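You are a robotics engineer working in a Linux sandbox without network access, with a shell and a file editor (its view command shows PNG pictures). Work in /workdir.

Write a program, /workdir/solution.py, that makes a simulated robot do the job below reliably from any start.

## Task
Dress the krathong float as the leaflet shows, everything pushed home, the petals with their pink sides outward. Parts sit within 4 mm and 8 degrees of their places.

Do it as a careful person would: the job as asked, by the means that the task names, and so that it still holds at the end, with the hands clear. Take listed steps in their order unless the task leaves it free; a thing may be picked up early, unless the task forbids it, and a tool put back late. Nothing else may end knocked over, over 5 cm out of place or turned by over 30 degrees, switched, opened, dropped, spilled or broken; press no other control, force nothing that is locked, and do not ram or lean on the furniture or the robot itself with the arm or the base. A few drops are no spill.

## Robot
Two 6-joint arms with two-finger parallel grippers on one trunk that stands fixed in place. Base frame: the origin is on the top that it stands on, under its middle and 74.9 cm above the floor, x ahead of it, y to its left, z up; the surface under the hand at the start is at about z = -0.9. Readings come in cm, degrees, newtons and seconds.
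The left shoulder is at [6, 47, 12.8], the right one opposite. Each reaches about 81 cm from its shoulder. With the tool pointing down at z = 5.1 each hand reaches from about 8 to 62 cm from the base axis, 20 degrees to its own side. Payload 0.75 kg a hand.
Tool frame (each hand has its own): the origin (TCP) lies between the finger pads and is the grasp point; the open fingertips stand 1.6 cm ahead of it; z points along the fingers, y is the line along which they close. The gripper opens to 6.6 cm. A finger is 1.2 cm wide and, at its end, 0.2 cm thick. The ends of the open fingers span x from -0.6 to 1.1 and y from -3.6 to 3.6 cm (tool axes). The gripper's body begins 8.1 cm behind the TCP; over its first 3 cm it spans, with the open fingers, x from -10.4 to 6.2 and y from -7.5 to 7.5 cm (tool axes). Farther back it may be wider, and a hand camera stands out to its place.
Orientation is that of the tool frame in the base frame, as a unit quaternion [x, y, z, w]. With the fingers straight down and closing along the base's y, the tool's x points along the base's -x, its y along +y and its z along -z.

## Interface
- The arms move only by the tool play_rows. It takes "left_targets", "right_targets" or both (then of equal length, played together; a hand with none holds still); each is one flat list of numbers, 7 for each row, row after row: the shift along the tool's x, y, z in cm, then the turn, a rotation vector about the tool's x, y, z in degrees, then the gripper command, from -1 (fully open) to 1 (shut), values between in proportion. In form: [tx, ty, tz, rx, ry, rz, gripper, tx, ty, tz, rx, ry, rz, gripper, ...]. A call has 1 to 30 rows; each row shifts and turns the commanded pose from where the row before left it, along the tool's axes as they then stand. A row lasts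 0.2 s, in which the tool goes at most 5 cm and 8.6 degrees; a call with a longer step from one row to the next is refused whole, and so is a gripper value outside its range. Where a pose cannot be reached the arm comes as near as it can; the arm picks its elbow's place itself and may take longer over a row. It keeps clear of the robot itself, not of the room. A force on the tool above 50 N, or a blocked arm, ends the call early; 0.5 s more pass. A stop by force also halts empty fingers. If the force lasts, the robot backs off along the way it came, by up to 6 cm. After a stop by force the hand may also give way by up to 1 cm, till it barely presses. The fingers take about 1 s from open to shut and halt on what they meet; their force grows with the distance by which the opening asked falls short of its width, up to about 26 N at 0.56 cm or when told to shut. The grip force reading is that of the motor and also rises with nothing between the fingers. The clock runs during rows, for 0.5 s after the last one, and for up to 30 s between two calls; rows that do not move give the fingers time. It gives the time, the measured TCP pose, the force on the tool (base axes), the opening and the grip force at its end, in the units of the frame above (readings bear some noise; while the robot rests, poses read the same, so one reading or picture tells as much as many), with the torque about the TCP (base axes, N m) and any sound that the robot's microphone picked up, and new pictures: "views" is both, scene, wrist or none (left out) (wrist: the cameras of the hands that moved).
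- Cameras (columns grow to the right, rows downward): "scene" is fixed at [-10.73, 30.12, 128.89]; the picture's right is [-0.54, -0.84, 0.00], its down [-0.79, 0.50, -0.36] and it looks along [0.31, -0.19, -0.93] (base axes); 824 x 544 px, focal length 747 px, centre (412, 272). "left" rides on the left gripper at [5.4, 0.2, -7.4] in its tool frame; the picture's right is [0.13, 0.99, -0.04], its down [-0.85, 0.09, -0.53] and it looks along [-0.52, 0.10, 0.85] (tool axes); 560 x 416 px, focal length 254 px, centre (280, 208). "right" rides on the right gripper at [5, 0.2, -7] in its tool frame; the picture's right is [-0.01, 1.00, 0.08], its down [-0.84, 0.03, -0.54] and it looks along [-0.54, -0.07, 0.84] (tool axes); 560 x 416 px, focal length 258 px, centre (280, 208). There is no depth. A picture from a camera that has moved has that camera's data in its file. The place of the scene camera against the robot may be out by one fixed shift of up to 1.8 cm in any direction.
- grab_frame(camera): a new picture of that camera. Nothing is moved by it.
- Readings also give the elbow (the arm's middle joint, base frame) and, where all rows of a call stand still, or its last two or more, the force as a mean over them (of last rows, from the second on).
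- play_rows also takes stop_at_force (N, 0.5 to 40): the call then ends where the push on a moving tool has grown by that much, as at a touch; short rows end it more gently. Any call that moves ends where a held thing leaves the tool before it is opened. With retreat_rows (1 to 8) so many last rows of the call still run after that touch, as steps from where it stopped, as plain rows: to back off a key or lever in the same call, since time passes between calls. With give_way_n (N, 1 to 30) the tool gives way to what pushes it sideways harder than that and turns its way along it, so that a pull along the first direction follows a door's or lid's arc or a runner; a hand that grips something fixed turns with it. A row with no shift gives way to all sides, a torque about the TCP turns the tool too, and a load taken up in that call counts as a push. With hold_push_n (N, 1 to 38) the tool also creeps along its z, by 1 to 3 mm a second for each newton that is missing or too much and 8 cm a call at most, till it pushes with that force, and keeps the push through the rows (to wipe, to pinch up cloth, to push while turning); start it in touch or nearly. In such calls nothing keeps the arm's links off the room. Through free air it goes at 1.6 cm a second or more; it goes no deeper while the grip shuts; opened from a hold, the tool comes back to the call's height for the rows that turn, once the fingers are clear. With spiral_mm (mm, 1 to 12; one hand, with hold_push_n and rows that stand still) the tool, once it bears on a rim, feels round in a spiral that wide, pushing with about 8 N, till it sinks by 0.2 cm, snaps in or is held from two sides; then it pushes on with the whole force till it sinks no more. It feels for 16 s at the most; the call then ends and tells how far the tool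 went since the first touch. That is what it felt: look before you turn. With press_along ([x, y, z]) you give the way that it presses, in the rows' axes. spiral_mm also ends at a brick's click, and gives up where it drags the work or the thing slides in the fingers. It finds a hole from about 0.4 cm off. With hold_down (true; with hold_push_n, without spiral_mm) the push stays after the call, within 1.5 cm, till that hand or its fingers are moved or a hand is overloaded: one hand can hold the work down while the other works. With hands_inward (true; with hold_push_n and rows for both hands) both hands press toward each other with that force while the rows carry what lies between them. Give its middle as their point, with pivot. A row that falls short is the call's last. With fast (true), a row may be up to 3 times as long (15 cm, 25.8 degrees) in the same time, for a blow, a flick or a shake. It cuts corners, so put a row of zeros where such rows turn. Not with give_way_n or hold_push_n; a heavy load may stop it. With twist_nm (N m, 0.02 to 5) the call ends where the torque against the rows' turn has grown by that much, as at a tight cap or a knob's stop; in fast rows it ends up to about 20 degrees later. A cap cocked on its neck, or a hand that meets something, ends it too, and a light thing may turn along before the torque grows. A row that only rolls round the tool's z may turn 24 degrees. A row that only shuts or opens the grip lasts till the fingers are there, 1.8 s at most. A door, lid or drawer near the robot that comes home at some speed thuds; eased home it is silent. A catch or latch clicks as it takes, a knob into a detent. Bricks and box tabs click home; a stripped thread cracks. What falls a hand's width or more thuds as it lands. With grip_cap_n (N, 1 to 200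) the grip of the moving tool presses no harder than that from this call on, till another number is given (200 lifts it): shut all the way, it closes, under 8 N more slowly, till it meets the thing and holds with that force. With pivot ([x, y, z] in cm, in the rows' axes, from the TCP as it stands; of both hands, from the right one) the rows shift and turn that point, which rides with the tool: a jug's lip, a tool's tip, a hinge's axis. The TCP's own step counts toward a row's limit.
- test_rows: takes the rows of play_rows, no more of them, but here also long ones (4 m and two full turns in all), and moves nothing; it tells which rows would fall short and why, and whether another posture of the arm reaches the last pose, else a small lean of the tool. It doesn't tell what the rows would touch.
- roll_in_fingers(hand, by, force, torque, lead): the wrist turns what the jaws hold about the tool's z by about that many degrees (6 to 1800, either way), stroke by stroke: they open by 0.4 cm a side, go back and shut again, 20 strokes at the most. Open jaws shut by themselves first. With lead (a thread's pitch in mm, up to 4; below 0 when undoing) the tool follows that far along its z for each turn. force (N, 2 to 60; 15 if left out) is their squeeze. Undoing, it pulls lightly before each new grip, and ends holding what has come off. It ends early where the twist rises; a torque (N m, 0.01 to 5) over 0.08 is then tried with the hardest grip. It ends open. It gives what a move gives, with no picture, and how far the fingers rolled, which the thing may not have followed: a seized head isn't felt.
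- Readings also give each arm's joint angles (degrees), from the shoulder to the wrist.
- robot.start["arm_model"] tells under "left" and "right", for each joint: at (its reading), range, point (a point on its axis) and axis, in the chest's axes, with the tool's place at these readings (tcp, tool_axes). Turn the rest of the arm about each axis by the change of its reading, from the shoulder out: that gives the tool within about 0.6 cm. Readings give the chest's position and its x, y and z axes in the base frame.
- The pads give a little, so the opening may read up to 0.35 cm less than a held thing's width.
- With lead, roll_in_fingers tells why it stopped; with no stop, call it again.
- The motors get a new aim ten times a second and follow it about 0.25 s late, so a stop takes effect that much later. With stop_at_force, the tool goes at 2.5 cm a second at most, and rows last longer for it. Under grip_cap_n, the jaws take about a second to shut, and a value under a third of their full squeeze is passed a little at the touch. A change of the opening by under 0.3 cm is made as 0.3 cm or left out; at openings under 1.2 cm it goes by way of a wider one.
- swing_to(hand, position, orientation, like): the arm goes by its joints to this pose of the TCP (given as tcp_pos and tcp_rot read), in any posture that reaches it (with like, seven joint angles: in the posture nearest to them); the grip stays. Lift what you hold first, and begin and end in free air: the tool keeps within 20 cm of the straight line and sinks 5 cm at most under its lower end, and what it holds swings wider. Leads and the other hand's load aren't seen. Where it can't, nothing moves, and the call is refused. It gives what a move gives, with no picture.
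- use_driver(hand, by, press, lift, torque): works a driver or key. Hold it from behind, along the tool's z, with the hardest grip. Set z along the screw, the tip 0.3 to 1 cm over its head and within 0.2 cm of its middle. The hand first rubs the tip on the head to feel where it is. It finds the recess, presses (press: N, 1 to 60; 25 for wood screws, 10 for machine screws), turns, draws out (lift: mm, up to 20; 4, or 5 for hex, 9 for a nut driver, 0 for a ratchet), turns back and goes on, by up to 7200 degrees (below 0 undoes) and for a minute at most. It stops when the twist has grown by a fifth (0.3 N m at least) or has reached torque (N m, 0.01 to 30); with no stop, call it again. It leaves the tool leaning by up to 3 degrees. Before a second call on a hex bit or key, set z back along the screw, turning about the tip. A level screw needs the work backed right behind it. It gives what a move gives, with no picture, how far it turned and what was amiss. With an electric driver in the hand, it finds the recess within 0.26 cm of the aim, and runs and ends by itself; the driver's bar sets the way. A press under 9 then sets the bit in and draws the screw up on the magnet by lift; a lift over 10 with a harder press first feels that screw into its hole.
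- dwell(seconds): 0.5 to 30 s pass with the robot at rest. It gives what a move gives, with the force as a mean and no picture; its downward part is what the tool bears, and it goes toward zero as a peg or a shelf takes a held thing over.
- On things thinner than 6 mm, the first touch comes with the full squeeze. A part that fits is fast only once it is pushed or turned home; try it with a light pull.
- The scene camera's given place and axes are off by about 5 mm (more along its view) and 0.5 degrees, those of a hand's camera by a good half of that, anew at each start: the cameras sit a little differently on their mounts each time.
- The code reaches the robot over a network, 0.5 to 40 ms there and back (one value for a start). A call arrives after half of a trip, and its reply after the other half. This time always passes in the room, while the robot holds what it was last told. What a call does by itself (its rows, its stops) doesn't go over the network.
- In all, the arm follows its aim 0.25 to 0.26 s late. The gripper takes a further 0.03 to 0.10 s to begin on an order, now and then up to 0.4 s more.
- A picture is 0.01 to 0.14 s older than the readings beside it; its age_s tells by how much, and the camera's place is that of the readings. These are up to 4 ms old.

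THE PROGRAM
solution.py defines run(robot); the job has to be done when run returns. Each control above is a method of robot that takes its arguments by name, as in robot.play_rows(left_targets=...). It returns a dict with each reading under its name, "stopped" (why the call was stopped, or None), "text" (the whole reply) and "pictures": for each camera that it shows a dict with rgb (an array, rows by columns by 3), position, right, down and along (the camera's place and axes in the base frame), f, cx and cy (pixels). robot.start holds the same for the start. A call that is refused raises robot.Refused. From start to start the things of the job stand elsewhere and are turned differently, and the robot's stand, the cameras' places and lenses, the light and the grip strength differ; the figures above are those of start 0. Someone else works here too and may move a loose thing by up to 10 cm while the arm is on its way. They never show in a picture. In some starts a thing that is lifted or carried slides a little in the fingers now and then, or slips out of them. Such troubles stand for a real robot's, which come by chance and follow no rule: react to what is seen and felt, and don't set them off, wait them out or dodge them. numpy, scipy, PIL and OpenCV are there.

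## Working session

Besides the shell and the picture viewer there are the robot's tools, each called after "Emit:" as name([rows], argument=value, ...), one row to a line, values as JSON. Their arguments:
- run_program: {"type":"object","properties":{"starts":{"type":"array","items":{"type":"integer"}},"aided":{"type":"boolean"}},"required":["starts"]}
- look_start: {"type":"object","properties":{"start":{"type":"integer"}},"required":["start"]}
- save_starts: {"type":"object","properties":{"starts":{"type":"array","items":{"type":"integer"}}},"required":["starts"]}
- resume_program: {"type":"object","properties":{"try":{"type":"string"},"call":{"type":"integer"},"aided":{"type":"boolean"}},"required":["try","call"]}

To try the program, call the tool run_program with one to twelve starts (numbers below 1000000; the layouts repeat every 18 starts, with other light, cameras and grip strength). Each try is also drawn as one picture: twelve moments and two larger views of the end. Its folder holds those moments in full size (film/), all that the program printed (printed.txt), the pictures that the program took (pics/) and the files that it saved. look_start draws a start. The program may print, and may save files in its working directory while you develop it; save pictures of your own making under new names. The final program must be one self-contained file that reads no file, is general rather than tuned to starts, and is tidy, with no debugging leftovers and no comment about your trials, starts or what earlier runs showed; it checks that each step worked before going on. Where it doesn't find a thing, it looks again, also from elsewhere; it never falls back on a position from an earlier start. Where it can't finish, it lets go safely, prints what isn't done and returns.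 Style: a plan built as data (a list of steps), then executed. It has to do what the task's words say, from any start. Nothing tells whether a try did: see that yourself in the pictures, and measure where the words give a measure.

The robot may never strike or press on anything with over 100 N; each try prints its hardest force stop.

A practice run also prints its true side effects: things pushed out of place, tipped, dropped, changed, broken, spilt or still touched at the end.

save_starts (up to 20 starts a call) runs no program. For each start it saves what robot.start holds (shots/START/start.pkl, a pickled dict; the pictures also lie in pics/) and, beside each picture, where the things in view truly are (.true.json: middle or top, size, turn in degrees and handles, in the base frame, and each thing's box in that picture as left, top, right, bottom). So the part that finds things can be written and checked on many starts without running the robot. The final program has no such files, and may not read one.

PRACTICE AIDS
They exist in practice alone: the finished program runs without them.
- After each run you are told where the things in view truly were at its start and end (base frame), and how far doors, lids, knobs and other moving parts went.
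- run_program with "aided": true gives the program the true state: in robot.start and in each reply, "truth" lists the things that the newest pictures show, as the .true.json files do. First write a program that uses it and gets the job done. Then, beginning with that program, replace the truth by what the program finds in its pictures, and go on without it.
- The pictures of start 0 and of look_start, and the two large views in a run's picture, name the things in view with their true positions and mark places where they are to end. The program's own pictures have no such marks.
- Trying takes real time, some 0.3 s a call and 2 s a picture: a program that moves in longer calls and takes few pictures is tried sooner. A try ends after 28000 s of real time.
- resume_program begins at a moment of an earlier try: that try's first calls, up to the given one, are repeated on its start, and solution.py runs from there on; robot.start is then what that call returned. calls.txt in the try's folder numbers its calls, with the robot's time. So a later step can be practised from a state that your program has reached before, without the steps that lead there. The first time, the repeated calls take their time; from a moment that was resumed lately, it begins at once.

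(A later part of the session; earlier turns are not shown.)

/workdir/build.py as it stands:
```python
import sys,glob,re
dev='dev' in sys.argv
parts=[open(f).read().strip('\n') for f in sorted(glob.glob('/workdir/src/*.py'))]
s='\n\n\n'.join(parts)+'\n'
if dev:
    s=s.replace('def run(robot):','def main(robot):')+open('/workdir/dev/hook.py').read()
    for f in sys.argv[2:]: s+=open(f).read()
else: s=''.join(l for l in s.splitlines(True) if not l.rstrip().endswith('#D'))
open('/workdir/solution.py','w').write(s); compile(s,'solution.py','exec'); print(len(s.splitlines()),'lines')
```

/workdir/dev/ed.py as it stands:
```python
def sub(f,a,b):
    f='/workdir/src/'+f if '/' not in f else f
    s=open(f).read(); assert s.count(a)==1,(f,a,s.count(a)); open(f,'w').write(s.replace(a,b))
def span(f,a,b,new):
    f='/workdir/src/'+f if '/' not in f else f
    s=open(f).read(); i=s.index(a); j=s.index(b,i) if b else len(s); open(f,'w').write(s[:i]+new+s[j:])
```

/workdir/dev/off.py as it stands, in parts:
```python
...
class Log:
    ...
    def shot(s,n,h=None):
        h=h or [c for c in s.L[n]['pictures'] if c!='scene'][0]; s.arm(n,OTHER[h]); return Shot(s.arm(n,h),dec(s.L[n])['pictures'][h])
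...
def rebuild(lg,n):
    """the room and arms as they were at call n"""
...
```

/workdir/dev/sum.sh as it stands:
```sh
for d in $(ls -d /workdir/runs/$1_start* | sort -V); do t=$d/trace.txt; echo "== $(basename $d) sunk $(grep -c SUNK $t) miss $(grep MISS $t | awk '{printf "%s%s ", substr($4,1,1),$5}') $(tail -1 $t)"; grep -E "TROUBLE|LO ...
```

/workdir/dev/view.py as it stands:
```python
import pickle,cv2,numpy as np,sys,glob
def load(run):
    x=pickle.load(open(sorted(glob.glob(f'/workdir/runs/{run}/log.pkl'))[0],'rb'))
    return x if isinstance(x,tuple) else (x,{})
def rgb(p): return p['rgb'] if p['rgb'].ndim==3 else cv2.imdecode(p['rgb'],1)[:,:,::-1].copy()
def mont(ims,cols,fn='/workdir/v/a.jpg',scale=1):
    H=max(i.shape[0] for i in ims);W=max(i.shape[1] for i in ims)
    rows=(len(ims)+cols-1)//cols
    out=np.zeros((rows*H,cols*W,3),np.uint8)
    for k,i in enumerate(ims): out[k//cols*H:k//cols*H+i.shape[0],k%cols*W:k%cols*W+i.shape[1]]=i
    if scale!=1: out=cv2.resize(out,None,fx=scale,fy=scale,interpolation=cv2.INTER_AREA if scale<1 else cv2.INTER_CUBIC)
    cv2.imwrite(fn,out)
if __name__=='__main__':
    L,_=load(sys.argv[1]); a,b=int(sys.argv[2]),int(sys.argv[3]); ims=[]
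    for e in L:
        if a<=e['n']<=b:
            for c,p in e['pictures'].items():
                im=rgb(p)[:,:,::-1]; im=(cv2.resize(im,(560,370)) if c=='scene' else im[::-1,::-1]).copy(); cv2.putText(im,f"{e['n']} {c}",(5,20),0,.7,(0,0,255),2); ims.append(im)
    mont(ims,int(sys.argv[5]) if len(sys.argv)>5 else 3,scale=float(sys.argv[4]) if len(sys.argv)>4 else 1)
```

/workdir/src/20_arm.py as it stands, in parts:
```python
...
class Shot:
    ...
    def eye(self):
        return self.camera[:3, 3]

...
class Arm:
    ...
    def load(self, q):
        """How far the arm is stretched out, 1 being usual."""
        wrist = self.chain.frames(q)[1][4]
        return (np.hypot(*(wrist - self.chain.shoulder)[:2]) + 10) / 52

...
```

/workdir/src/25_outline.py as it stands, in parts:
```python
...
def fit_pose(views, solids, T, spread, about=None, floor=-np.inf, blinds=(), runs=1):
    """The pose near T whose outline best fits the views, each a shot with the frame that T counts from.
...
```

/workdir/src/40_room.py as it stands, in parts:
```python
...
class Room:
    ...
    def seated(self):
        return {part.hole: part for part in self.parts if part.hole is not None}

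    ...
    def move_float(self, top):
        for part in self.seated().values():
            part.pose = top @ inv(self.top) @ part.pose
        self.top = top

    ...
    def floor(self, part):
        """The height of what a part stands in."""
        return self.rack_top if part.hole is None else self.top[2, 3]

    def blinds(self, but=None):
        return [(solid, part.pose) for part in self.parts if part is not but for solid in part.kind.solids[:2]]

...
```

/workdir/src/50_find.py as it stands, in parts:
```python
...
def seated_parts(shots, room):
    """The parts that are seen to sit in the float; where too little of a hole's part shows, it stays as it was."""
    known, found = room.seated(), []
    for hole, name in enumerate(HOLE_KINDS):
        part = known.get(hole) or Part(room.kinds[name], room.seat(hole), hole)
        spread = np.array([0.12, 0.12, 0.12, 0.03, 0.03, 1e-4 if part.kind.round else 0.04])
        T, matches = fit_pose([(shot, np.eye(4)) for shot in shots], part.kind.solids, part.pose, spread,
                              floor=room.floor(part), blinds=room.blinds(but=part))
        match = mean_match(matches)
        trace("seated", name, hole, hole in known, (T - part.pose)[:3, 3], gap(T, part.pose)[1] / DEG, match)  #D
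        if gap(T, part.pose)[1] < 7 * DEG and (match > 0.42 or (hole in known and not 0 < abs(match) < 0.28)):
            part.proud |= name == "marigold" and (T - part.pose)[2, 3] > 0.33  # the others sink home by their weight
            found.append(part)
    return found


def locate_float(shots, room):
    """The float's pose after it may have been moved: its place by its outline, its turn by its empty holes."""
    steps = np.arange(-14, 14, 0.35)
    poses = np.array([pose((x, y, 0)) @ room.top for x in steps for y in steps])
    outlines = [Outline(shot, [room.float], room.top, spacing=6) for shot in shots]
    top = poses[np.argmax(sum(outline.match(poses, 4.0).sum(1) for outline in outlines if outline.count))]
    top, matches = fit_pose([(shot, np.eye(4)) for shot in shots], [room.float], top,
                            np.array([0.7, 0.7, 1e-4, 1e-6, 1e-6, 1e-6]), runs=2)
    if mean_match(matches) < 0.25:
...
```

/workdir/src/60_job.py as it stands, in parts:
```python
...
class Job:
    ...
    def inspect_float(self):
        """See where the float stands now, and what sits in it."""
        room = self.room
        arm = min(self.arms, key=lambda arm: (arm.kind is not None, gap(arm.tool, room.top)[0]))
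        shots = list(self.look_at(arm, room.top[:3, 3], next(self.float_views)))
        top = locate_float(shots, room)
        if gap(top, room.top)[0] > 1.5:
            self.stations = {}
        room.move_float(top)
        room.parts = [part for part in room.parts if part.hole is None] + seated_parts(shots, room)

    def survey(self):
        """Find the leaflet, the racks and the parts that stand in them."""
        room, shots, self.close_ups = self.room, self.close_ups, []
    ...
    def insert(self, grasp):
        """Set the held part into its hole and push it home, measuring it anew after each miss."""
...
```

```bash
cd /workdir && cat > dev/t5.py <<'E'
import os,gc; os.environ['OMP_NUM_THREADS']=os.environ['OPENBLAS_NUM_THREADS']='1'
exec(open('/workdir/dev/off.py').read())
import pickle
cv2.setNumThreads(1)
def trace(*a): pass
R=[]
names=[os.path.basename(d) for r in('017','018','023') for d in sorted(glob.glob(f'/workdir/runs/{r}_start*'))][int(sys.argv[1])::2]
if sys.argv[1]=='0': names.append('024')
for name in names:
    lg=shots=room=arms=None; gc.collect()
    if name=='024':
        lg=Log('023_start1020'); L2,_=load('024_start1020'); lg.L=[lg.L[0]]+L2[1:]
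    else: lg=Log(name)
    ns=[e['n'] for e in lg.L if e.get('state',{}).get('step')=='inspect_float']
    for a,b in list(zip(ns[::2],ns[1::2]))[-2:]:
        room,arms=rebuild(lg,a); shots=[lg.shot(a),lg.shot(b)]; room.move_float(locate_float(shots,room))
        for part in room.seated().values():
            out=[]
            for sp in ([.12,.12,.12,.03,.03],[.08,.08,.4,.02,.02],[.05,.05,.6,.015,.015]):
                T,m=fit_pose([(s,np.eye(4)) for s in shots],part.kind.solids,part.pose,np.array(sp+[1e-4 if part.kind.round else .04]),floor=room.floor(part),blinds=room.blinds(but=part))
                out.append((T-part.pose)[2,3])
            R.append((name,b,part.kind.name,part.hole,out))
pickle.dump(R,open('/workdir/v/t5_%s.pkl'%sys.argv[1],'wb'))
E
(python dev/t5.py 0 & python dev/t5.py 1; wait); python - <<'E'
import pickle,numpy as np
np.set_printoptions(precision=2,suppress=True,linewidth=200)
R=sum([pickle.load(open('/workdir/v/t5_%d.pkl'%i,'rb')) for i in(0,1)],[])
for k in 'marigold petal candle incense'.split():
    S=[r for r in R if r[2]==k]; X=np.array([r[4] for r in S]); print(k,len(S)); print(np.percentile(X,[0,1,10,50,90,97],axis=0).T)
    for r in sorted(S,key=lambda r:-r[4][1])[:8]: print('  ',r[:4],np.array(r[4]))
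E
```

```text
marigold 222
[[-0.28 -0.14 -0.07  0.05  0.16  0.21]
 [-0.32 -0.19 -0.09  0.08  0.21  0.26]
 [-0.36 -0.2  -0.07  0.09  0.2   0.23]]
   ('024', 30, 'marigold', 13) [0.31 1.19 1.11]
   ('023_start1020', 1317, 'marigold', 13) [0.41 1.01 1.  ]
   ('024', 6, 'marigold', 13) [0.25 0.77 0.75]
   ('023_start1020', 918, 'marigold', 13) [0.51 0.52 0.38]
   ('023_start1024', 1293, 'marigold', 11) [0.17 0.31 0.22]
   ('018_start540', 1315, 'marigold', 10) [0.19 0.26 0.23]
   ('018_start557', 1107, 'marigold', 9) [0.17 0.26 0.17]
   ('018_start553', 1150, 'marigold', 9) [0.17 0.26 0.21]
petal 296
[[-0.14 -0.11 -0.01  0.09  0.19  0.25]
 [-0.24 -0.14 -0.01  0.12  0.24  0.31]
 [-0.22 -0.18  0.01  0.13  0.24  0.33]]
   ('023_start1045', 1069, 'petal', 7) [0.4  0.62 0.63]
   ('018_start546', 1104, 'petal', 7) [0.32 0.49 0.47]
   ('017_start375', 1433, 'petal', 5) [0.35 0.48 0.07]
   ('017_start373', 1042, 'petal', 7) [0.34 0.4  0.4 ]
   ('017_start361', 1230, 'petal', 7) [0.23 0.37 0.28]
   ('023_start1019', 1169, 'petal', 1) [0.24 0.35 0.28]
   ('024', 6, 'petal', 5) [0.07 0.35 0.35]
   ('017_start363', 1312, 'petal', 7) [0.23 0.33 0.29]
candle 35
[[-0.28 -0.24 -0.13 -0.01  0.05  0.12]
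 [-0.34 -0.32 -0.23 -0.05  0.11  0.19]
 [-0.48 -0.43 -0.22 -0.04  0.11  0.19]]
   ('018_start543', 1067, 'candle', 0) [0.1  0.53 0.19]
   ('023_start1024', 1293, 'candle', 0) [0.12 0.19 0.2 ]
   ('023_start1019', 1169, 'candle', 0) [0.14 0.19 0.18]
   ('017_start361', 1230, 'candle', 0) [0.05 0.12 0.03]
   ('017_start372', 1185, 'candle', 0) [0.04 0.11 0.13]
   ('018_start548', 1222, 'candle', 0) [0.05 0.1  0.08]
   ('018_start555', 1526, 'candle', 0) [-0.01  0.07  0.06]
   ('023_start1006', 1208, 'candle', 0) [0.05 0.06 0.04]
incense 105
[[-0.21 -0.16 -0.1  -0.04  0.09  0.16]
 [-0.5  -0.3  -0.15 -0.04  0.17  0.45]
 [-0.51 -0.28 -0.15 -0.05  0.15  1.02]]
   ('023_start1019', 1169, 'incense', 16) [0.24 1.17 1.84]
   ('017_start362', 1076, 'incense', 16) [0.04 0.97 1.27]
   ('023_start1024', 1293, 'incense', 16) [0.09 0.69 0.74]
   ('017_start369', 1094, 'incense', 16) [0.01 0.45 1.36]
   ('018_start547', 1144, 'incense', 14) [0.16 0.41 0.68]
   ('018_start556', 1304, 'incense', 14) [0.36 0.34 0.33]
   ('017_start372', 1185, 'incense', 16) [0.25 0.27 0.08]
   ('023_start1059', 1160, 'incense', 16) [0.14 0.25 0.14]
```

```bash
cd /workdir && python - <<'E'
import sys; sys.path.insert(0,'/workdir/dev')
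from ed import *
sub('50_find.py','''            part.proud |= name == "marigold" and (T - part.pose)[2, 3] > 0.33  # the others sink home by their weight
            found.append(part)
    return found
''','''            found.append(part)
    return found


def sits_proud(shots, room, part):
    """Whether a marigold is seen to sit too high in its hole; the other parts sink home by their weight."""
    if part.kind.name != "marigold":
        return False
    T, _ = fit_pose([(shot, np.eye(4)) for shot in shots], part.kind.solids, part.pose,
                    np.array([0.08, 0.08, 0.4, 0.02, 0.02, 1e-4]), floor=room.floor(part), blinds=room.blinds(but=part))
    return (T - part.pose)[2, 3] > 0.42
''')
sub('60_job.py','''+ seated_parts(shots, room)
''','''+ seated_parts(shots, room)
        for part in room.seated().values():
            part.proud |= sits_proud(shots, room, part)
''')
E
python build.py dev dev/t_res.py
```

```text
1925 lines
```

Emit:
resume_program(try="023_start1020", call=1317)

```text
start 1020: the program ran to its end; ended at 2035 s after 56 calls; force stops 0; side effects: none; picture: runs/025_start1020/film.png
truly, at the start (base frame, cm): banana trunk float middle [36.4, -3.2, 1.6], turned -89.0 degrees; marigold middle [22.8, -23.0, 2.8], turned 106.0 degrees; marigold middle [22.4, -30.3, 2.8], turned -26.0 degrees; marigold middle [29.4, -26.7, 2.8], turned 25.0 degrees; marigold middle [29.0, -34.4, 2.8], turned 21.0 degrees; folded leaf petal middle [24.2, 33.0, 5.1], turned -93.0 degrees; folded leaf petal middle [23.6, 22.4, 5.1], turned -93.0 degrees; folded leaf petal middle [31.5, 32.6, 5.1], turned -93.0 degrees; folded leaf petal middle [30.9, 22.0, 5.1], turned -93.0 degrees; folded leaf petal middle [38.9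, 32.2, 5.1], turned -93.0 degrees; folded leaf petal middle [38.2, 21.6, 5.1], turned -93.0 degrees; folded leaf petal middle [46.2, 31.7, 5.1], turned -93.0 degrees; folded leaf petal middle [45.6, 21.1, 5.1], turned -94.0 degrees; yellow candle middle [36.4, -30.9, 5.3], turned -13.0 degrees; incense stick middle [44.1, -23.8, 8.4], turned -93.0 degrees; incense stick middle [43.7, -31.1, 8.4], turned -93.0 degrees
truly, at the end (base frame, cm): banana trunk float middle [37.3, -5.8, 1.6], turned -90.0 degrees; marigold middle [38.9, -10.5, 4.1], turned 43.0 degrees; marigold middle [33.2, -2.9, 4.1], turned -71.0 degrees; marigold middle [33.3, -8.7, 4.1], turned -167.0 degrees; marigold middle [38.8, -1.0, 4.1], turned 80.0 degrees; marigold middle [42.3, -5.8, 4.1], turned 85.0 degrees; folded leaf petal middle [28.6, -5.8, 6.5], turned -90.0 degrees; folded leaf petal middle [31.6, -0.1, 6.5], turned -134.0 degrees; folded leaf petal middle [31.7, -11.5, 6.5], turned -44.0 degrees; folded leaf petal middle [42.9, -0.1, 6.5], turned 135.0 degrees; folded leaf petal middle [37.3, 2.9, 6.5], turned -180.0 degrees; folded leaf petal middle [46.0, -5.8, 6.5], turned 90.0 degrees; folded leaf petal middle [37.3, -14.5, 6.5], turned 0.0 degrees; folded leaf petal middle [43.0, -11.4, 6.5], turned 45.0 degrees; yellow candle middle [37.3, -5.7, 6.7], turned 53.0 degrees; incense stick middle [36.0, -7.7, 9.7], turned -68.0 degrees
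The krathong is dressed.
```

```bash
cd /workdir
python build.py dev && (python dev/fake.py 2 & python dev/fake.py 15 late; wait) && cp solution.py old/sol026.py
```

```text
1913 lines
The krathong is dressed.
2 seated 17 hits 0 miss 0 noview 0 trouble 0 964 1367 END 86.7 85.66
The krathong is dressed.
15 seated 17 hits 0 miss 0 noview 0 trouble 1 998 1423 END 97.43 97.4
```

Emit:
run_program(starts=[15,1020,1055,2001,2002,2003,2004,2005,2006,2007,2008,2009])

```text
start 15: the program ran to its end; ended at 1942 s after 1381 calls; force stops 0; side effects: none; picture: runs/026_start15/film.png
truly, at the start (base frame, cm): banana trunk float middle [39.9, -7.0, 1.1], turned -89.0 degrees; marigold middle [28.4, -27.0, 2.2], turned 102.0 degrees; marigold middle [29.3, -33.9, 2.2], turned 142.0 degrees; marigold middle [30.1, -40.8, 2.2], turned 110.0 degrees; marigold middle [35.3, -29.4, 2.2], turned -148.0 degrees; marigold middle [36.2, -36.8, 2.2], turned 158.0 degrees; folded leaf petal middle [19.2, 28.2, 4.5], turned -86.0 degrees; folded leaf petal middle [19.8, 17.9, 4.5], turned -86.0 degrees; folded leaf petal middle [26.2, 28.6, 4.5], turned -86.0 degrees; folded leaf petal middle [26.9, 18.4, 4.5], turned -86.0 degrees; folded leaf petal middle [33.3, 29.1, 4.5], turned -86.0 degrees; folded leaf petal middle [33.9, 18.9, 4.5], turned -86.0 degrees; folded leaf petal middle [40.3, 29.5, 4.5], turned -86.0 degrees; folded leaf petal middle [41.0, 19.3, 4.5], turned -87.0 degrees; yellow candle middle [42.7, -32.3, 4.7], turned -176.0 degrees; incense stick middle [48.5, -24.0, 7.6], turned -83.0 degrees
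truly, at the end (base frame, cm): banana trunk float middle [39.4, -6.8, 1.1], turned -90.0 degrees; marigold middle [40.9, -2.2, 3.5], turned 30.0 degrees; marigold middle [35.5, -9.6, 3.5], turned 81.0 degrees; marigold middle [44.2, -6.8, 3.5], turned 88.0 degrees; marigold middle [35.6, -4.0, 3.5], turned -47.0 degrees; marigold middle [40.9, -11.4, 3.5], turned 141.0 degrees; folded leaf petal middle [33.9, -1.3, 5.8], turned -135.0 degrees; folded leaf petal middle [33.9, -12.2, 5.8], turned -45.0 degrees; folded leaf petal middle [31.1, -6.8, 5.8], turned -90.0 degrees; folded leaf petal middle [39.4, 1.5, 5.8], turned -180.0 degrees; folded leaf petal middle [44.9, -12.3, 5.8], turned 46.0 degrees; folded leaf petal middle [44.9, -1.4, 5.8], turned 135.0 degrees; folded leaf petal middle [47.7, -6.8, 5.8], turned 90.0 degrees; folded leaf petal middle [39.4, -15.1, 5.8], turned 0.0 degrees; yellow candle middle [39.4, -6.8, 6.0], turned -147.0 degrees; incense stick middle [38.6, -8.9, 8.9], turned -69.0 degrees
The krathong is dressed.

start 1020: the program ran to its end; ended at 1726 s after 1146 calls; force stops 0; side effects: none; picture: runs/026_start1020/film.png
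truly, at the start (base frame, cm): banana trunk float middle [36.4, -3.2, 1.6], turned -89.0 degrees; marigold middle [22.8, -23.0, 2.8], turned 106.0 degrees; marigold middle [22.4, -30.3, 2.8], turned -26.0 degrees; marigold middle [29.4, -26.7, 2.8], turned 25.0 degrees; marigold middle [29.0, -34.4, 2.8], turned 21.0 degrees; folded leaf petal middle [24.2, 33.0, 5.1], turned -93.0 degrees; folded leaf petal middle [23.6, 22.4, 5.1], turned -93.0 degrees; folded leaf petal middle [31.5, 32.6, 5.1], turned -93.0 degrees; folded leaf petal middle [30.9, 22.0, 5.1], turned -93.0 degrees; folded leaf petal middle [38.9, 32.2, 5.1], turned -93.0 degrees; folded leaf petal middle [38.2, 21.6, 5.1], turned -93.0 degrees; folded leaf petal middle [46.2, 31.7, 5.1], turned -93.0 degrees; folded leaf petal middle [45.6, 21.1, 5.1], turned -94.0 degrees; yellow candle middle [36.4, -30.9, 5.3], turned -13.0 degrees; incense stick middle [44.1, -23.8, 8.4], turned -93.0 degrees; incense stick middle [43.7, -31.1, 8.4], turned -93.0 degrees
truly, at the end (base frame, cm): banana trunk float middle [36.4, -3.3, 1.6], turned -89.0 degrees; marigold middle [38.0, -8.0, 4.1], turned 63.0 degrees; marigold middle [41.4, -3.2, 4.1], turned -56.0 degrees; marigold middle [32.4, -6.3, 4.1], turned -159.0 degrees; marigold middle [37.8, 1.5, 4.1], turned 81.0 degrees; marigold middle [32.3, -0.4, 4.1], turned 76.0 degrees; folded leaf petal middle [27.7, -3.5, 6.5], turned -89.0 degrees; folded leaf petal middle [30.6, 2.2, 6.5], turned -134.0 degrees; folded leaf petal middle [30.8, -9.1, 6.5], turned -44.0 degrees; folded leaf petal middle [41.9, 2.4, 6.5], turned 136.0 degrees; folded leaf petal middle [36.3, 5.4, 6.5], turned -179.0 degrees; folded leaf petal middle [45.0, -3.2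, 6.5], turned 91.0 degrees; folded leaf petal middle [36.5, -11.9, 6.5], turned 1.0 degrees; folded leaf petal middle [42.1, -8.9, 6.5], turned 46.0 degrees; yellow candle middle [36.4, -3.3, 6.7], turned 15.0 degrees; incense stick middle [35.1, -5.5, 9.7], turned -67.0 degrees
The krathong is dressed.

start 1055: the program ran to its end; ended at 1914 s after 1335 calls; force stops 0; side effects: none; picture: runs/026_start1055/film.png
truly, at the start (base frame, cm): banana trunk float middle [35.4, -6.7, 1.1], turned -97.0 degrees; marigold middle [22.7, -24.0, 2.4], turned 67.0 degrees; marigold middle [22.2, -31.3, 2.4], turned -26.0 degrees; marigold middle [21.6, -38.6, 2.4], turned -93.0 degrees; marigold middle [29.3, -27.9, 2.4], turned -177.0 degrees; marigold middle [28.6, -35.7, 2.4], turned -140.0 degrees; folded leaf petal middle [24.9, 29.9, 4.7], turned -91.0 degrees; folded leaf petal middle [24.7, 19.2, 4.7], turned -91.0 degrees; folded leaf petal middle [32.3, 29.8, 4.7], turned -91.0 degrees; folded leaf petal middle [32.1, 19.1, 4.7], turned -91.0 degrees; folded leaf petal middle [39.7, 29.7, 4.7], turned -91.0 degrees; folded leaf petal middle [39.5, 19.0, 4.7], turned -91.0 degrees; folded leaf petal middle [47.1, 29.6, 4.7], turned -91.0 degrees; folded leaf petal middle [46.9, 18.8, 4.7], turned -91.0 degrees; yellow candle middle [36.2, -32.4, 4.9], turned 168.0 degrees; incense stick middle [44.4, -25.3, 8.0], turned -95.0 degrees
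truly, at the end (base frame, cm): banana trunk float middle [35.0, -6.5, 1.1], turned -98.0 degrees; marigold middle [40.0, -7.3, 3.7], turned 62.0 degrees; marigold middle [30.6, -8.8, 3.7], turned -56.0 degrees; marigold middle [35.9, -11.5, 3.7], turned 169.0 degrees; marigold middle [31.4, -2.9, 3.7], turned -134.0 degrees; marigold middle [37.2, -2.0, 3.7], turned -73.0 degrees; folded leaf petal middle [30.2, 0.0, 6.1], turned -142.0 degrees; folded leaf petal middle [43.7, -7.8, 6.1], turned 81.0 degrees; folded leaf petal middle [36.3, 2.1, 6.1], turned 171.0 degrees; folded leaf petal middle [41.5, -1.7, 6.1], turned 127.0 degrees; folded leaf petal middle [28.6, -11.3, 6.1], turned -55.0 degrees; folded leaf petal middle [26.4, -5.2, 6.1], turned -99.0 degrees; folded leaf petal middle [33.8, -15.1, 6.1], turned -8.0 degrees; folded leaf petal middle [39.9, -13.0, 6.1], turned 37.0 degrees; yellow candle middle [35.1, -6.5, 6.2], turned -164.0 degrees; incense stick middle [33.6, -8.5, 9.4], turned -67.0 degrees
The krathong is dressed.

start 2001: the program ran to its end; ended at 1722 s after 1178 calls; force stops 0; side effects: none; picture: runs/026_start2001/film.png
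truly, at the start (base frame, cm): banana trunk float middle [38.6, -3.0, 1.0], turned -74.0 degrees; marigold middle [27.9, -23.8, 2.2], turned 112.0 degrees; marigold middle [28.6, -31.0, 2.2], turned 39.0 degrees; marigold middle [29.2, -38.1, 2.2], turned 9.0 degrees; marigold middle [34.9, -26.5, 2.2], turned 85.0 degrees; marigold middle [35.6, -34.2, 2.2], turned 71.0 degrees; folded leaf petal middle [20.7, 32.0, 4.5], turned -89.0 degrees; folded leaf petal middle [20.8, 21.5, 4.5], turned -89.0 degrees; folded leaf petal middle [28.0, 32.1, 4.5], turned -89.0 degrees; folded leaf petal middle [28.1, 21.6, 4.5], turned -89.0 degrees; folded leaf petal middle [35.3, 32.3, 4.5], turned -89.0 degrees; folded leaf petal middle [35.4, 21.7, 4.5], turned -89.0 degrees; folded leaf petal middle [42.6, 32.4, 4.5], turned -89.0 degrees; folded leaf petal middle [42.7, 21.8, 4.5], turned -89.0 degrees; yellow candle middle [42.4, -29.7, 4.7], turned -79.0 degrees; incense stick middle [48.9, -21.5, 7.7], turned -85.0 degrees
truly, at the end (base frame, cm): banana trunk float middle [38.5, -3.0, 1.0], turned -74.0 degrees; marigold middle [41.4, -7.1, 3.5], turned 112.0 degrees; marigold middle [33.8, -1.3, 3.5], turned 104.0 degrees; marigold middle [35.5, -7.0, 3.5], turned 104.0 degrees; marigold middle [38.7, 2.0, 3.5], turned 147.0 degrees; marigold middle [43.3, -1.6, 3.5], turned 147.0 degrees; folded leaf petal middle [42.4, 4.1, 5.8], turned 151.0 degrees; folded leaf petal middle [34.7, -10.1, 5.8], turned -29.0 degrees; folded leaf petal middle [30.4, -5.3, 5.8], turned -73.0 degrees; folded leaf petal middle [31.4, 0.8, 5.8], turned -118.0 degrees; folded leaf petal middle [46.7, -0.6, 5.8], turned 107.0 degrees; folded leaf petal middle [45.6, -6.8, 5.8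], turned 61.0 degrees; folded leaf petal middle [36.2, 5.2, 5.8], turned -164.0 degrees; folded leaf petal middle [40.9, -11.2, 5.8], turned 16.0 degrees; yellow candle middle [38.5, -3.0, 6.0], turned -29.0 degrees; incense stick middle [38.3, -5.3, 9.1], turned -64.0 degrees
The krathong is dressed.

start 2002: the program ran to its end; ended at 437 s after 173 calls; force stops 0; side effects: none; picture: runs/026_start2002/film.png
truly, at the start (base frame, cm): banana trunk float middle [38.8, -3.1, 1.2], turned -86.0 degrees; marigold middle [28.0, -24.7, 2.4], turned -99.0 degrees; marigold middle [28.6, -31.9, 2.4], turned 160.0 degrees; marigold middle [29.3, -39.1, 2.4], turned -95.0 degrees; marigold middle [35.0, -27.5, 2.4], turned -160.0 degrees; marigold middle [35.7, -35.1, 2.4], turned 58.0 degrees; folded leaf petal middle [23.0, 32.0, 4.7], turned -86.0 degrees; folded leaf petal middle [23.7, 21.5, 4.7], turned -86.0 degrees; folded leaf petal middle [30.3, 32.4, 4.7], turned -86.0 degrees; folded leaf petal middle [30.9, 21.9, 4.7], turned -86.0 degrees; folded leaf petal middle [37.5, 32.9, 4.7], turned -86.0 degrees; folded leaf petal middle [38.2, 22.4, 4.7], turned -86.0 degrees; folded leaf petal middle [44.8, 33.4, 4.7], turned -86.0 degrees; folded leaf petal middle [45.5, 22.9, 4.7], turned -86.0 degrees; yellow candle middle [42.5, -30.6, 4.9], turned -174.0 degrees; incense stick middle [49.0, -22.3, 7.9], turned -85.0 degrees
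truly, at the end (base frame, cm): banana trunk float middle [38.8, -3.1, 1.2], turned -86.0 degrees; marigold middle [28.0, -24.7, 2.4], turned -99.0 degrees; marigold middle [28.6, -31.9, 2.4], turned 160.0 degrees; marigold middle [29.3, -39.1, 2.4], turned -95.0 degrees; marigold middle [35.0, -27.5, 2.4], turned -160.0 degrees; marigold middle [35.7, -35.1, 2.4], turned 58.0 degrees; folded leaf petal middle [23.0, 32.0, 4.7], turned -86.0 degrees; folded leaf petal middle [23.7, 21.5, 4.7], turned -86.0 degrees; folded leaf petal middle [30.3, 32.4, 4.7], turned -86.0 degrees; folded leaf petal middle [37.5, 32.9, 4.7], turned -86.0 degrees; folded leaf petal middle [44.8, 33.4, 4.7], turned -86.0 degrees; folded leaf petal middle [45.5, 22.9, 4.7], turned -86.0 degrees; yellow candle middle [42.5, -30.6, 4.9], turned -174.0 degrees; incense stick middle [49.0, -22.3, 7.9], turned -85.0 degrees; incense stick middle [49.5, -29.8, 7.9], turned -85.0 degrees; incense stick middle [50.2, -37.7, 7.9], turned -85.0 degrees
Not done, since the float's holes don't fit together from view to view. The float lacks: candle, petal, petal, petal, petal, petal, petal, petal, petal, marigold, marigold, marigold, marigold, marigold, incense, incense, incense.

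start 2003: the program ran to its end; ended at 1867 s after 1311 calls; force stops 0; side effects: none; picture: runs/026_start2003/film.png
truly, at the start (base frame, cm): banana trunk float middle [34.9, -4.7, 1.6], turned -96.0 degrees; marigold middle [21.2, -21.8, 2.8], turned -171.0 degrees; marigold middle [20.8, -29.1, 2.8], turned -25.0 degrees; marigold middle [20.5, -36.4, 2.8], turned -81.0 degrees; marigold middle [27.8, -25.5, 2.8], turned -95.0 degrees; marigold middle [27.4, -33.3, 2.8], turned -99.0 degrees; folded leaf petal middle [21.4, 34.6, 5.1], turned -94.0 degrees; folded leaf petal middle [20.7, 24.0, 5.1], turned -94.0 degrees; folded leaf petal middle [28.8, 34.1, 5.1], turned -94.0 degrees; folded leaf petal middle [28.1, 23.5, 5.1], turned -94.0 degrees; folded leaf petal middle [36.2, 33.7, 5.1], turned -94.0 degrees; folded leaf petal middle [35.5, 23.0, 5.1], turned -94.0 degrees; folded leaf petal middle [43.5, 33.2, 5.1], turned -93.0 degrees; folded leaf petal middle [42.8, 22.5, 5.1], turned -94.0 degrees; yellow candle middle [34.9, -29.8, 5.3], turned 103.0 degrees; incense stick middle [42.6, -22.5, 8.4], turned -93.0 degrees
truly, at the end (base frame, cm): banana trunk float middle [34.8, -4.7, 1.6], turned -96.0 degrees; marigold middle [31.0, -1.3, 4.1], turned 126.0 degrees; marigold middle [39.8, -5.3, 4.1], turned -15.0 degrees; marigold middle [35.8, -9.7, 4.1], turned -124.0 degrees; marigold middle [36.8, -0.1, 4.1], turned -46.0 degrees; marigold middle [30.4, -7.3, 4.1], turned -14.0 degrees; folded leaf petal middle [41.1, 0.3, 6.5], turned 129.0 degrees; folded leaf petal middle [43.5, -5.7, 6.5], turned 84.0 degrees; folded leaf petal middle [26.1, -3.9, 6.5], turned -95.0 degrees; folded leaf petal middle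 [33.8, -13.4, 6.5], turned -6.0 degrees; folded leaf petal middle [29.7, 1.5, 6.5], turned -141.0 degrees; folded leaf petal middle [39.9, -11.0, 6.5], turned 39.0 degrees; folded leaf petal middle [35.7, 3.9, 6.5], turned 174.0 degrees; folded leaf petal middle [28.5, -9.8, 6.5], turned -51.0 degrees; yellow candle middle [34.8, -4.7, 6.7], turned 127.0 degrees; incense stick middle [33.5, -6.8, 9.8], turned -70.0 degrees
The krathong is dressed.

start 2004: the program ran to its end; ended at 1593 s after 1053 calls; force stops 0; side effects: none; picture: runs/026_start2004/film.png
truly, at the start (base frame, cm): banana trunk float middle [39.2, -3.1, 1.6], turned -88.0 degrees; marigold middle [28.7, -27.2, 2.9], turned -121.0 degrees; marigold middle [30.0, -34.5, 2.9], turned 77.0 degrees; marigold middle [31.3, -41.7, 2.9], turned -32.0 degrees; marigold middle [36.1, -29.4, 2.9], turned -33.0 degrees; marigold middle [37.5, -37.1, 2.9], turned 38.0 degrees; folded leaf petal middle [20.0, 31.6, 5.3], turned -85.0 degrees; folded leaf petal middle [21.1, 20.9, 5.3], turned -85.0 degrees; folded leaf petal middle [27.5, 32.3, 5.3], turned -85.0 degrees; folded leaf petal middle [28.5, 21.5, 5.3], turned -85.0 degrees; folded leaf petal middle [34.9, 33.0, 5.3], turned -85.0 degrees; folded leaf petal middle [35.9, 22.2, 5.3], turned -85.0 degrees; folded leaf petal middle [43.4, 22.9, 5.3], turned -85.0 degrees; yellow candle middle [44.0, -31.9, 5.4], turned -128.0 degrees; incense stick middle [50.1, -23.0, 8.6], turned -80.0 degrees; incense stick middle [51.5, -30.8, 8.6], turned -80.0 degrees
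truly, at the end (base frame, cm): banana trunk float middle [39.4, -3.4, 1.6], turned -88.0 degrees; marigold middle [40.7, 1.5, 4.3], turned -68.0 degrees; marigold middle [41.1, -8.2, 4.3], turned 130.0 degrees; marigold middle [35.3, -6.6, 4.3], turned 51.0 degrees; marigold middle [35.1, -0.5, 4.3], turned 16.0 degrees; marigold middle [44.4, -3.1, 4.3], turned 35.0 degrees; folded leaf petal middle [44.9, 2.7, 6.6], turned 138.0 degrees; folded leaf petal middle [33.8, -9.3, 6.6], turned -42.0 degrees; folded leaf petal middle [45.4, -8.9, 6.6], turned 47.0 degrees; folded leaf petal middle [39.7, -12.2, 6.6], turned 3.0 degrees; folded leaf petal middle [48.1, -3.0, 6.6], turned 91.0 degrees; folded leaf petal middle [33.3, 2.1, 6.6], turned -132.0 degrees; folded leaf petal middle [38.9, 5.4, 6.6], turned -178.0 degrees; folded leaf petal middle [30.5, -3.8, 6.6], turned -87.0 degrees; yellow candle middle [39.4, -3.4, 6.8], turned -95.0 degrees; incense stick middle [38.5, -5.6, 9.9], turned -54.0 degrees
The krathong is dressed.

start 2005: the program ran to its end; ended at 1953 s after 1403 calls; force stops 0; side effects: none; picture: runs/026_start2005/film.png
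truly, at the start (base frame, cm): banana trunk float middle [36.4, -2.1, 1.6], turned -90.0 degrees; marigold middle [24.2, -22.3, 2.8], turned 28.0 degrees; marigold middle [24.5, -29.6, 2.8], turned -129.0 degrees; marigold middle [24.8, -36.8, 2.8], turned 86.0 degrees; marigold middle [31.1, -25.4, 2.8], turned -118.0 degrees; marigold middle [31.5, -33.1, 2.8], turned -150.0 degrees; folded leaf petal middle [20.2, 36.0, 5.2], turned -97.0 degrees; folded leaf petal middle [19.0, 25.4, 5.2], turned -97.0 degrees; folded leaf petal middle [27.5, 35.2, 5.2], turned -97.0 degrees; folded leaf petal middle [26.3, 24.6, 5.2], turned -97.0 degrees; folded leaf petal middle [34.9, 34.3, 5.2], turned -97.0 degrees; folded leaf petal middle [33.6, 23.7, 5.2], turned -97.0 degrees; folded leaf petal middle [42.2, 33.5, 5.2], turned -96.0 degrees; folded leaf petal middle [41.0, 22.9, 5.2], turned -97.0 degrees; yellow candle middle [38.6, -28.9, 5.3], turned 81.0 degrees; incense stick middle [45.3, -20.7, 8.5], turned -87.0 degrees
truly, at the end (base frame, cm): banana trunk float middle [36.0, -1.6, 1.6], turned -93.0 degrees; marigold middle [32.0, 1.6, 4.2], turned -27.0 degrees; marigold middle [37.3, -6.5, 4.2], turned -163.0 degrees; marigold middle [31.7, -4.4, 4.2], turned 52.0 degrees; marigold middle [37.8, 3.0, 4.2], turned -64.0 degrees; marigold middle [41.0, -1.9, 4.2], turned -91.0 degrees; folded leaf petal middle [42.0, 3.7, 6.5], turned 132.0 degrees; folded leaf petal middle [44.7, -2.1, 6.5], turned 88.0 degrees; folded leaf petal middle [27.3, -1.2, 6.5], turned -93.0 degrees; folded leaf petal middle [30.6, 4.4, 6.5], turned -138.0 degrees; folded leaf petal middle [35.6, -10.4, 6.5], turned -3.0 degrees; folded leaf petal middle [36.4, 7.1, 6.5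], turned 177.0 degrees; folded leaf petal middle [41.4, -7.6, 6.5], turned 42.0 degrees; folded leaf petal middle [30.0, -7.1, 6.5], turned -49.0 degrees; yellow candle middle [36.0, -1.6, 6.7], turned 105.0 degrees; incense stick middle [34.6, -3.7, 9.8], turned -69.0 degrees
The krathong is dressed.

start 2006: the program ran to its end; ended at 442 s after 179 calls; force stops 0; side effects: none; picture: runs/026_start2006/film.png
truly, at the start (base frame, cm): banana trunk float middle [38.8, -2.1, 1.8], turned -90.0 degrees; marigold middle [29.9, -25.3, 2.9], turned 177.0 degrees; marigold middle [31.4, -32.1, 2.9], turned 151.0 degrees; marigold middle [32.9, -38.9, 2.9], turned -46.0 degrees; marigold middle [36.9, -27.0, 2.9], turned -119.0 degrees; marigold middle [38.5, -34.3, 2.9], turned -56.0 degrees; folded leaf petal middle [18.5, 28.3, 5.2], turned -76.0 degrees; folded leaf petal middle [21.0, 18.4, 5.2], turned -76.0 degrees; folded leaf petal middle [25.4, 30.0, 5.2], turned -76.0 degrees; folded leaf petal middle [27.9, 20.1, 5.2], turned -76.0 degrees; folded leaf petal middle [32.3, 31.7, 5.2], turned -76.0 degrees; folded leaf petal middle [34.8, 21.8, 5.2], turned -76.0 degrees; folded leaf petal middle [39.2, 33.4, 5.2], turned -76.0 degrees; folded leaf petal middle [41.6, 23.5, 5.2], turned -76.0 degrees; incense stick middle [49.5, -20.2, 8.3], turned -78.0 degrees; incense stick middle [51.6, -27.8, 8.3], turned -78.0 degrees
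truly, at the end (base frame, cm): banana trunk float middle [38.8, -2.1, 1.8], turned -90.0 degrees; marigold middle [29.9, -25.3, 2.9], turned 177.0 degrees; marigold middle [31.4, -32.1, 2.9], turned 151.0 degrees; marigold middle [36.9, -27.0, 2.9], turned -119.0 degrees; marigold middle [38.5, -34.3, 2.9], turned -56.0 degrees; folded leaf petal middle [18.5, 28.3, 5.2], turned -76.0 degrees; folded leaf petal middle [21.0, 18.4, 5.2], turned -76.0 degrees; folded leaf petal middle [25.4, 30.0, 5.2], turned -76.0 degrees; folded leaf petal middle [27.9, 20.1, 5.2], turned -76.0 degrees; folded leaf petal middle [32.3, 31.7, 5.2], turned -76.0 degrees; folded leaf petal middle [34.8, 21.8, 5.2], turned -76.0 degrees; folded leaf petal middle [39.2, 33.4, 5.2], turned -76.0 degrees; folded leaf petal middle [41.6, 23.5, 5.2], turned -76.0 degrees; yellow candle middle [44.6, -29.2, 5.4], turned 165.0 degrees; incense stick middle [49.5, -20.2, 8.3], turned -78.0 degrees; incense stick middle [51.6, -27.8, 8.3], turned -78.0 degrees
Not done, since the float's holes don't fit together from view to view. The float lacks: candle, petal, petal, petal, petal, petal, petal, petal, petal, marigold, marigold, marigold, marigold, marigold, incense, incense, incense.

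start 2007: the program ran to its end; ended at 1815 s after 1177 calls; force stops 0; side effects: none; picture: runs/026_start2007/film.png
truly, at the start (base frame, cm): banana trunk float middle [36.7, -2.7, 1.8], turned -94.0 degrees; marigold middle [24.2, -22.5, 3.0], turned 151.0 degrees; marigold middle [23.9, -29.4, 3.0], turned 170.0 degrees; marigold middle [23.7, -36.4, 3.0], turned 142.0 degrees; marigold middle [30.5, -26.0, 3.0], turned -121.0 degrees; marigold middle [30.3, -33.4, 3.0], turned 104.0 degrees; folded leaf petal middle [25.3, 32.6, 5.2], turned -92.0 degrees; folded leaf petal middle [25.0, 22.5, 5.2], turned -92.0 degrees; folded leaf petal middle [32.4, 32.4, 5.2], turned -92.0 degrees; folded leaf petal middle [32.0, 22.2, 5.2], turned -92.0 degrees; folded leaf petal middle [39.4, 32.2, 5.2], turned -92.0 degrees; folded leaf petal middle [39.1, 22.0, 5.2], turned -92.0 degrees; folded leaf petal middle [46.4, 31.9, 5.2], turned -92.0 degrees; folded leaf petal middle [46.1, 21.7, 5.2], turned -92.0 degrees; yellow candle middle [37.4, -29.9, 5.4], turned -64.0 degrees; incense stick middle [44.7, -22.5, 8.3], turned -92.0 degrees
truly, at the end (base frame, cm): banana trunk float middle [36.1, 4.8, 1.8], turned -97.0 degrees; marigold middle [38.0, 9.2, 4.3], turned -100.0 degrees; marigold middle [32.5, 8.1, 4.3], turned 146.0 degrees; marigold middle [40.9, 4.3, 4.3], turned 84.0 degrees; marigold middle [37.0, 0.1, 4.3], turned -69.0 degrees; marigold middle [31.9, 2.5, 4.3], turned 96.0 degrees; folded leaf petal middle [37.0, 13.1, 6.5], turned 174.0 degrees; folded leaf petal middle [30.0, 0.1, 6.5], turned -51.0 degrees; folded leaf petal middle [44.3, 3.9, 6.5], turned 83.0 degrees; folded leaf petal middle [42.0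, 9.6, 6.5], turned 129.0 degrees; folded leaf petal middle [35.2, -3.4, 6.5], turned -7.0 degrees; folded leaf petal middle [31.3, 10.9, 6.5], turned -142.0 degrees; folded leaf petal middle [27.8, 5.8, 6.5], turned -96.0 degrees; folded leaf petal middle [40.8, -1.2, 6.5], turned 38.0 degrees; yellow candle middle [36.1, 4.8, 6.7], turned -14.0 degrees; incense stick middle [34.6, 3.1, 9.6], turned -63.0 degrees
The krathong is dressed.

start 2008: the program ran to its end; ended at 1542 s after 1026 calls; force stops 0; side effects: none; picture: runs/026_start2008/film.png
truly, at the start (base frame, cm): banana trunk float middle [33.3, -5.7, 1.9], turned -85.0 degrees; marigold middle [24.6, -27.8, 3.1], turned -82.0 degrees; marigold middle [25.2, -35.0, 3.1], turned -122.0 degrees; marigold middle [25.9, -42.2, 3.1], turned -11.0 degrees; marigold middle [31.6, -30.6, 3.1], turned -71.0 degrees; marigold middle [32.3, -38.2, 3.1], turned -98.0 degrees; folded leaf petal middle [15.0, 23.2, 5.5], turned -72.0 degrees; folded leaf petal middle [18.3, 13.1, 5.5], turned -72.0 degrees; folded leaf petal middle [22.0, 25.5, 5.5], turned -72.0 degrees; folded leaf petal middle [25.2, 15.4, 5.5], turned -72.0 degrees; folded leaf petal middle [29.0, 27.7, 5.5], turned -72.0 degrees; folded leaf petal middle [32.2, 17.6, 5.5], turned -72.0 degrees; folded leaf petal middle [35.9, 29.9, 5.5], turned -72.0 degrees; folded leaf petal middle [39.2, 19.8, 5.5], turned -72.0 degrees; yellow candle middle [39.1, -33.8, 5.6], turned -60.0 degrees; incense stick middle [45.6, -25.2, 8.7], turned -85.0 degrees
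truly, at the end (base frame, cm): banana trunk float middle [33.3, -5.7, 1.9], turned -85.0 degrees; marigold middle [38.3, -5.3, 4.5], turned -35.0 degrees; marigold middle [29.0, -3.1, 4.5], turned -111.0 degrees; marigold middle [34.4, -0.8, 4.5], turned 78.0 degrees; marigold middle [29.5, -9.1, 4.5], turned -45.0 degrees; marigold middle [35.2, -10.3, 4.5], turned -104.0 degrees; folded leaf petal middle [32.5, 2.9, 6.8], turned -175.0 degrees; folded leaf petal middle [34.1, -14.4, 6.8], turned 5.0 degrees; folded leaf petal middle [24.7, -6.5, 6.8], turned -85.0 degrees; folded leaf petal middle [27.1, -0.6, 6.8], turned -130.0 degrees; folded leaf petal middle [28.2, -11.8, 6.8], turned -40.0 degrees; folded leaf petal middle [39.4, -10.8, 6.8], turned 50.0 degrees; folded leaf petal middle [41.9, -4.9, 6.8], turned 95.0 degrees; folded leaf petal middle [38.4, 0.4, 6.8], turned 140.0 degrees; yellow candle middle [33.3, -5.7, 7.0], turned -24.0 degrees; incense stick middle [32.3, -7.8, 10.1], turned -59.0 degrees
The krathong is dressed.

start 2009: the program ran to its end; ended at 1552 s after 1058 calls; force stops 0; side effects: none; picture: runs/026_start2009/film.png
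truly, at the start (base frame, cm): banana trunk float middle [35.4, -6.6, 1.1], turned -97.0 degrees; marigold middle [22.8, -24.0, 2.4], turned 67.0 degrees; marigold middle [22.2, -31.3, 2.4], turned -26.0 degrees; marigold middle [21.6, -38.6, 2.4], turned -93.0 degrees; marigold middle [29.3, -27.9, 2.4], turned -177.0 degrees; marigold middle [28.6, -35.7, 2.4], turned -140.0 degrees; folded leaf petal middle [24.9, 29.9, 4.7], turned -91.0 degrees; folded leaf petal middle [24.7, 19.2, 4.7], turned -91.0 degrees; folded leaf petal middle [32.3, 29.8, 4.7], turned -91.0 degrees; folded leaf petal middle [32.1, 19.1, 4.7], turned -91.0 degrees; folded leaf petal middle [39.7, 29.7, 4.7], turned -91.0 degrees; folded leaf petal middle [39.5, 19.0, 4.7], turned -91.0 degrees; folded leaf petal middle [47.1, 29.6, 4.7], turned -91.0 degrees; folded leaf petal middle [46.9, 18.9, 4.7], turned -91.0 degrees; yellow candle middle [36.2, -32.4, 4.9], turned 169.0 degrees; incense stick middle [44.0, -25.2, 8.0], turned -95.0 degrees
truly, at the end (base frame, cm): banana trunk float middle [35.1, -6.5, 1.1], turned -97.0 degrees; marigold middle [31.4, -3.0, 3.7], turned 13.0 degrees; marigold middle [30.7, -8.9, 3.7], turned -56.0 degrees; marigold middle [36.0, -11.4, 3.7], turned 175.0 degrees; marigold middle [40.1, -7.1, 3.7], turned -78.0 degrees; marigold middle [37.2, -1.9, 3.7], turned -80.0 degrees; folded leaf petal middle [30.1, -0.1, 6.1], turned -142.0 degrees; folded leaf petal middle [43.8, -7.5, 6.1], turned 83.0 degrees; folded leaf petal middle [36.2, 2.2, 6.1], turned 173.0 degrees; folded leaf petal middle [41.4, -1.5, 6.1], turned 128.0 degrees; folded leaf petal middle [34.0, -15.2, 6.1], turned -7.0 degrees; folded leaf petal middle [26.4, -5.4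, 6.1], turned -97.0 degrees; folded leaf petal middle [40.0, -12.8, 6.1], turned 38.0 degrees; folded leaf petal middle [28.7, -11.4, 6.1], turned -52.0 degrees; yellow candle middle [35.1, -6.5, 6.2], turned -167.0 degrees; incense stick middle [34.0, -8.3, 9.4], turned -68.0 degrees
The krathong is dressed.
```

```bash
cd /workdir && bash dev/sum.sh 026 4; for s in 2002 2006; do grep -v STEP runs/026_start$s/trace.txt | cut -c1-150 | awk '{printf "%s | ", $0} /TROUBLE/{print ""}' | sed 's/sight//g' | cut -c1-900; done
```

```text
== 026_start15 sunk 21 miss p5 p5 p5 p5 p5 p5 p5  1381 1942 END 2964.19 76.96
== 026_start1020 sunk 19 miss p7  1146 1726 END 2374.61 79.68
1114 1624 TROUBLE a part has left the float
== 026_start1055 sunk 19 miss m9 m9 m9 m9 p3 p5 p5 i15  1335 1913 END 3032.51 75.72
== 026_start2001 sunk 20 miss p8 i15  1178 1721 END 2380.84 74.0
== 026_start2002 sunk 0 miss  173 437 END 374.79 15.45
44 103 TROUBLE the float's holes don't fit together from view to view
86 212 TROUBLE the float's holes don't fit together from view to view
128 321 TROUBLE the float's holes don't fit together from view to view
170 429 TROUBLE the float's holes don't fit together from view to view
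== 026_start2003 sunk 19 miss p4 i15 i15  1311 1867 END 2660.67 79.47
== 026_start2004 sunk 19 miss  1053 1592 END 2424.2 68.09
== 026_start2005 sunk 19 miss p5 p5 p5 p5 p5 p5 p5 p3 p4 i15  1403 1952 END 2914.36 77.0
== 026_start2006 sunk 0 miss  179 441 END 391.29 16.88
44 103 TROUBLE the float's holes don't fit together from view to view
88 213 TROUBLE the float's holes don't fit together from view to view
131 322 TROUBLE the float's holes don't fit together from view to view
175 432 TROUBLE the float's holes don't fit together from view to view
== 026_start2007 sunk 18 miss p5 p5 i15  1177 1815 END 2365.36 88.05
72 201 TROUBLE the float has been moved
== 026_start2008 sunk 18 miss  1026 1541 END 2282.06 66.55
== 026_start2009 sunk 19 miss  1058 1551 END 2358.54 67.72
5 3 find left [ 1  6 10 14] | 8 6 find right [ 0  3  4  5  6  7  8 10 11 12 13 14 15 16] | 11 15  left 4 | 13 19  left 0 | 15 23  left 0 | 17 29  left 3 | 19 33  left 2 | 22 45  right 17 | 24 50  right 17 | 26 54  right 14 | 28 59  right 16 | 31 67  right 16 | 33 71  right 15 | 35 75  right 16 | 37 80  right 17 | 40 93  left 2 | 42 98  left 0 | 44 103  left 0 | 44 103 TROUBLE the float's holes don't fit together from view to view | 
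48 109 find left [ 9 10] | 50 114 find right [ 0  3  4  5  6  7  8 10 11 12 14 15 16] | 53 123  left 4 | 55 128  left 0 | 57 132  left 0 | 59 138  left 3 | 61 141  left 3 | 64 154  right 17 | 66 158  right 17 | 68 163  right 14 | 70 167  right 16 | 73 176  right 16 | 75 180  right 15 | 77 183  right 16 | 79 189  right 17 | 82 202  left 0 | 84 207  left 0 | 86 212  left 0 | 86 212 TROUBLE the float's holes don't fit together from view to view | 
90 218 find left [1 9] | 92 223 find right [ 0  3  4  5  6  7  8 10 11 12 14 15 16] | 95 232  left 3 | 97 237  left 2 | 99 241  left 0 | 101 247  left 3 | 103 250  left 3 | 106 263  right 17 | 108 268  right 16 | 110 272  right 15 | 112 277  right 16 | 115 285  right 16 | 117 289  right 15 | 119 292  right 16 | 121 298  right 17 | 124 311  left 3 | 126 316  left 0 | 128 321  left 2 | 128 321 TROUBLE the float's holes don't fit together from view to view | 
132 326 find left [ 1  9 14] | 134 332 find right [ 0  3  4  5  6  7  8 10 11 12 14 15 16] | 137 341  left 3 | 139 345  left 2 | 141 350  left 0 | 143 356  left 3 | 145 359  left 3 | 148 371  right 17 | 150 376  right 17 | 152 380  right 16 | 154 385  right 16 | 157 393  right 16 | 159 397  right 15 | 161 401  right 16 | 163 406  right 17 | 166 419  left 2 | 168 424  left 0 | 170 429  left 0 | 170 429 TROUBLE the float's holes don't fit together from view to view | 
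173 437 END 374.79 15.45 | 
5 3 find left [ 0  2  3  4 12] | 8 6 find right [ 0  3  4  5  6  7  8 10 11 12 14 15 16] | 11 14  left 4 | 13 19  left 3 | 15 23  left 3 | 17 29  left 3 | 19 32  left 4 | 22 45  right 16 | 24 50  right 15 | 26 54  right 17 | 28 59  right 16 | 31 67  right 17 | 33 71  right 16 | 35 75  right 15 | 37 81  right 16 | 40 93  left 4 | 42 99  left 3 | 44 103  left 4 | 44 103 TROUBLE the float's holes don't fit together from view to view | 
48 109 find left [0 2 3 4 5 9] | 50 115 find right [ 0  3  4  5  6  7  8 10 11 12 15 16] | 53 123  left 6 | 55 128  left 3 | 57 132  left 3 | 59 138  left 3 | 61 141  left 3 | 64 154  right 16 | 66 159  right 16 | 68 163  right 17 | 70 167  right 16 | 74 177  right 16 | 76 181  right 16 | 78 185  right 15 | 80 191  right 16 | 83 203  left 3 | 86 209  left 4 | 88 213  left 3 | 88 213 TROUBLE the float's holes don't fit together from view to view | 
92 220 find left [ 0  1  2  3  7 11] | 94 225 find right [ 0  3  4  5  6  7  8 10 11 12 15 16] | 97 234  left 7 | 99 238  left 4 | 101 242  left 3 | 103 248  left 3 | 105 252  left 3 | 108 264  right 16 | 110 269  right 15 | 112 273  right 17 | 114 277  right 16 | 118 287  right 17 | 120 291  right 16 | 122 295  right 15 | 124 301  right 16 | 127 313  left 3 | 129 318  left 3 | 131 322  left 4 | 131 322 TROUBLE the float's holes don't fit together from view to view | 
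135 328 find left [ 0  2  6  7  8 10] | 137 334 find right [ 0  3  4  5  6  7  8 10 11 12 15 16] | 140 342  left 4 | 142 347  left 3 | 144 351  left 3 | 146 357  left 3 | 148 360  left 4 | 151 373  right 16 | 153 377  right 16 | 155 381  right 17 | 157 386  right 17 | 161 396  right 17 | 163 400  right 16 | 165 404  right 15 | 167 409  right 16 | 170 421  left 3 | 173 428  left 5 | 175 432  left 4 | 175 432 TROUBLE the float's holes don't fit together from view to view | 
179 441 END 391.29 16.88 | 
```

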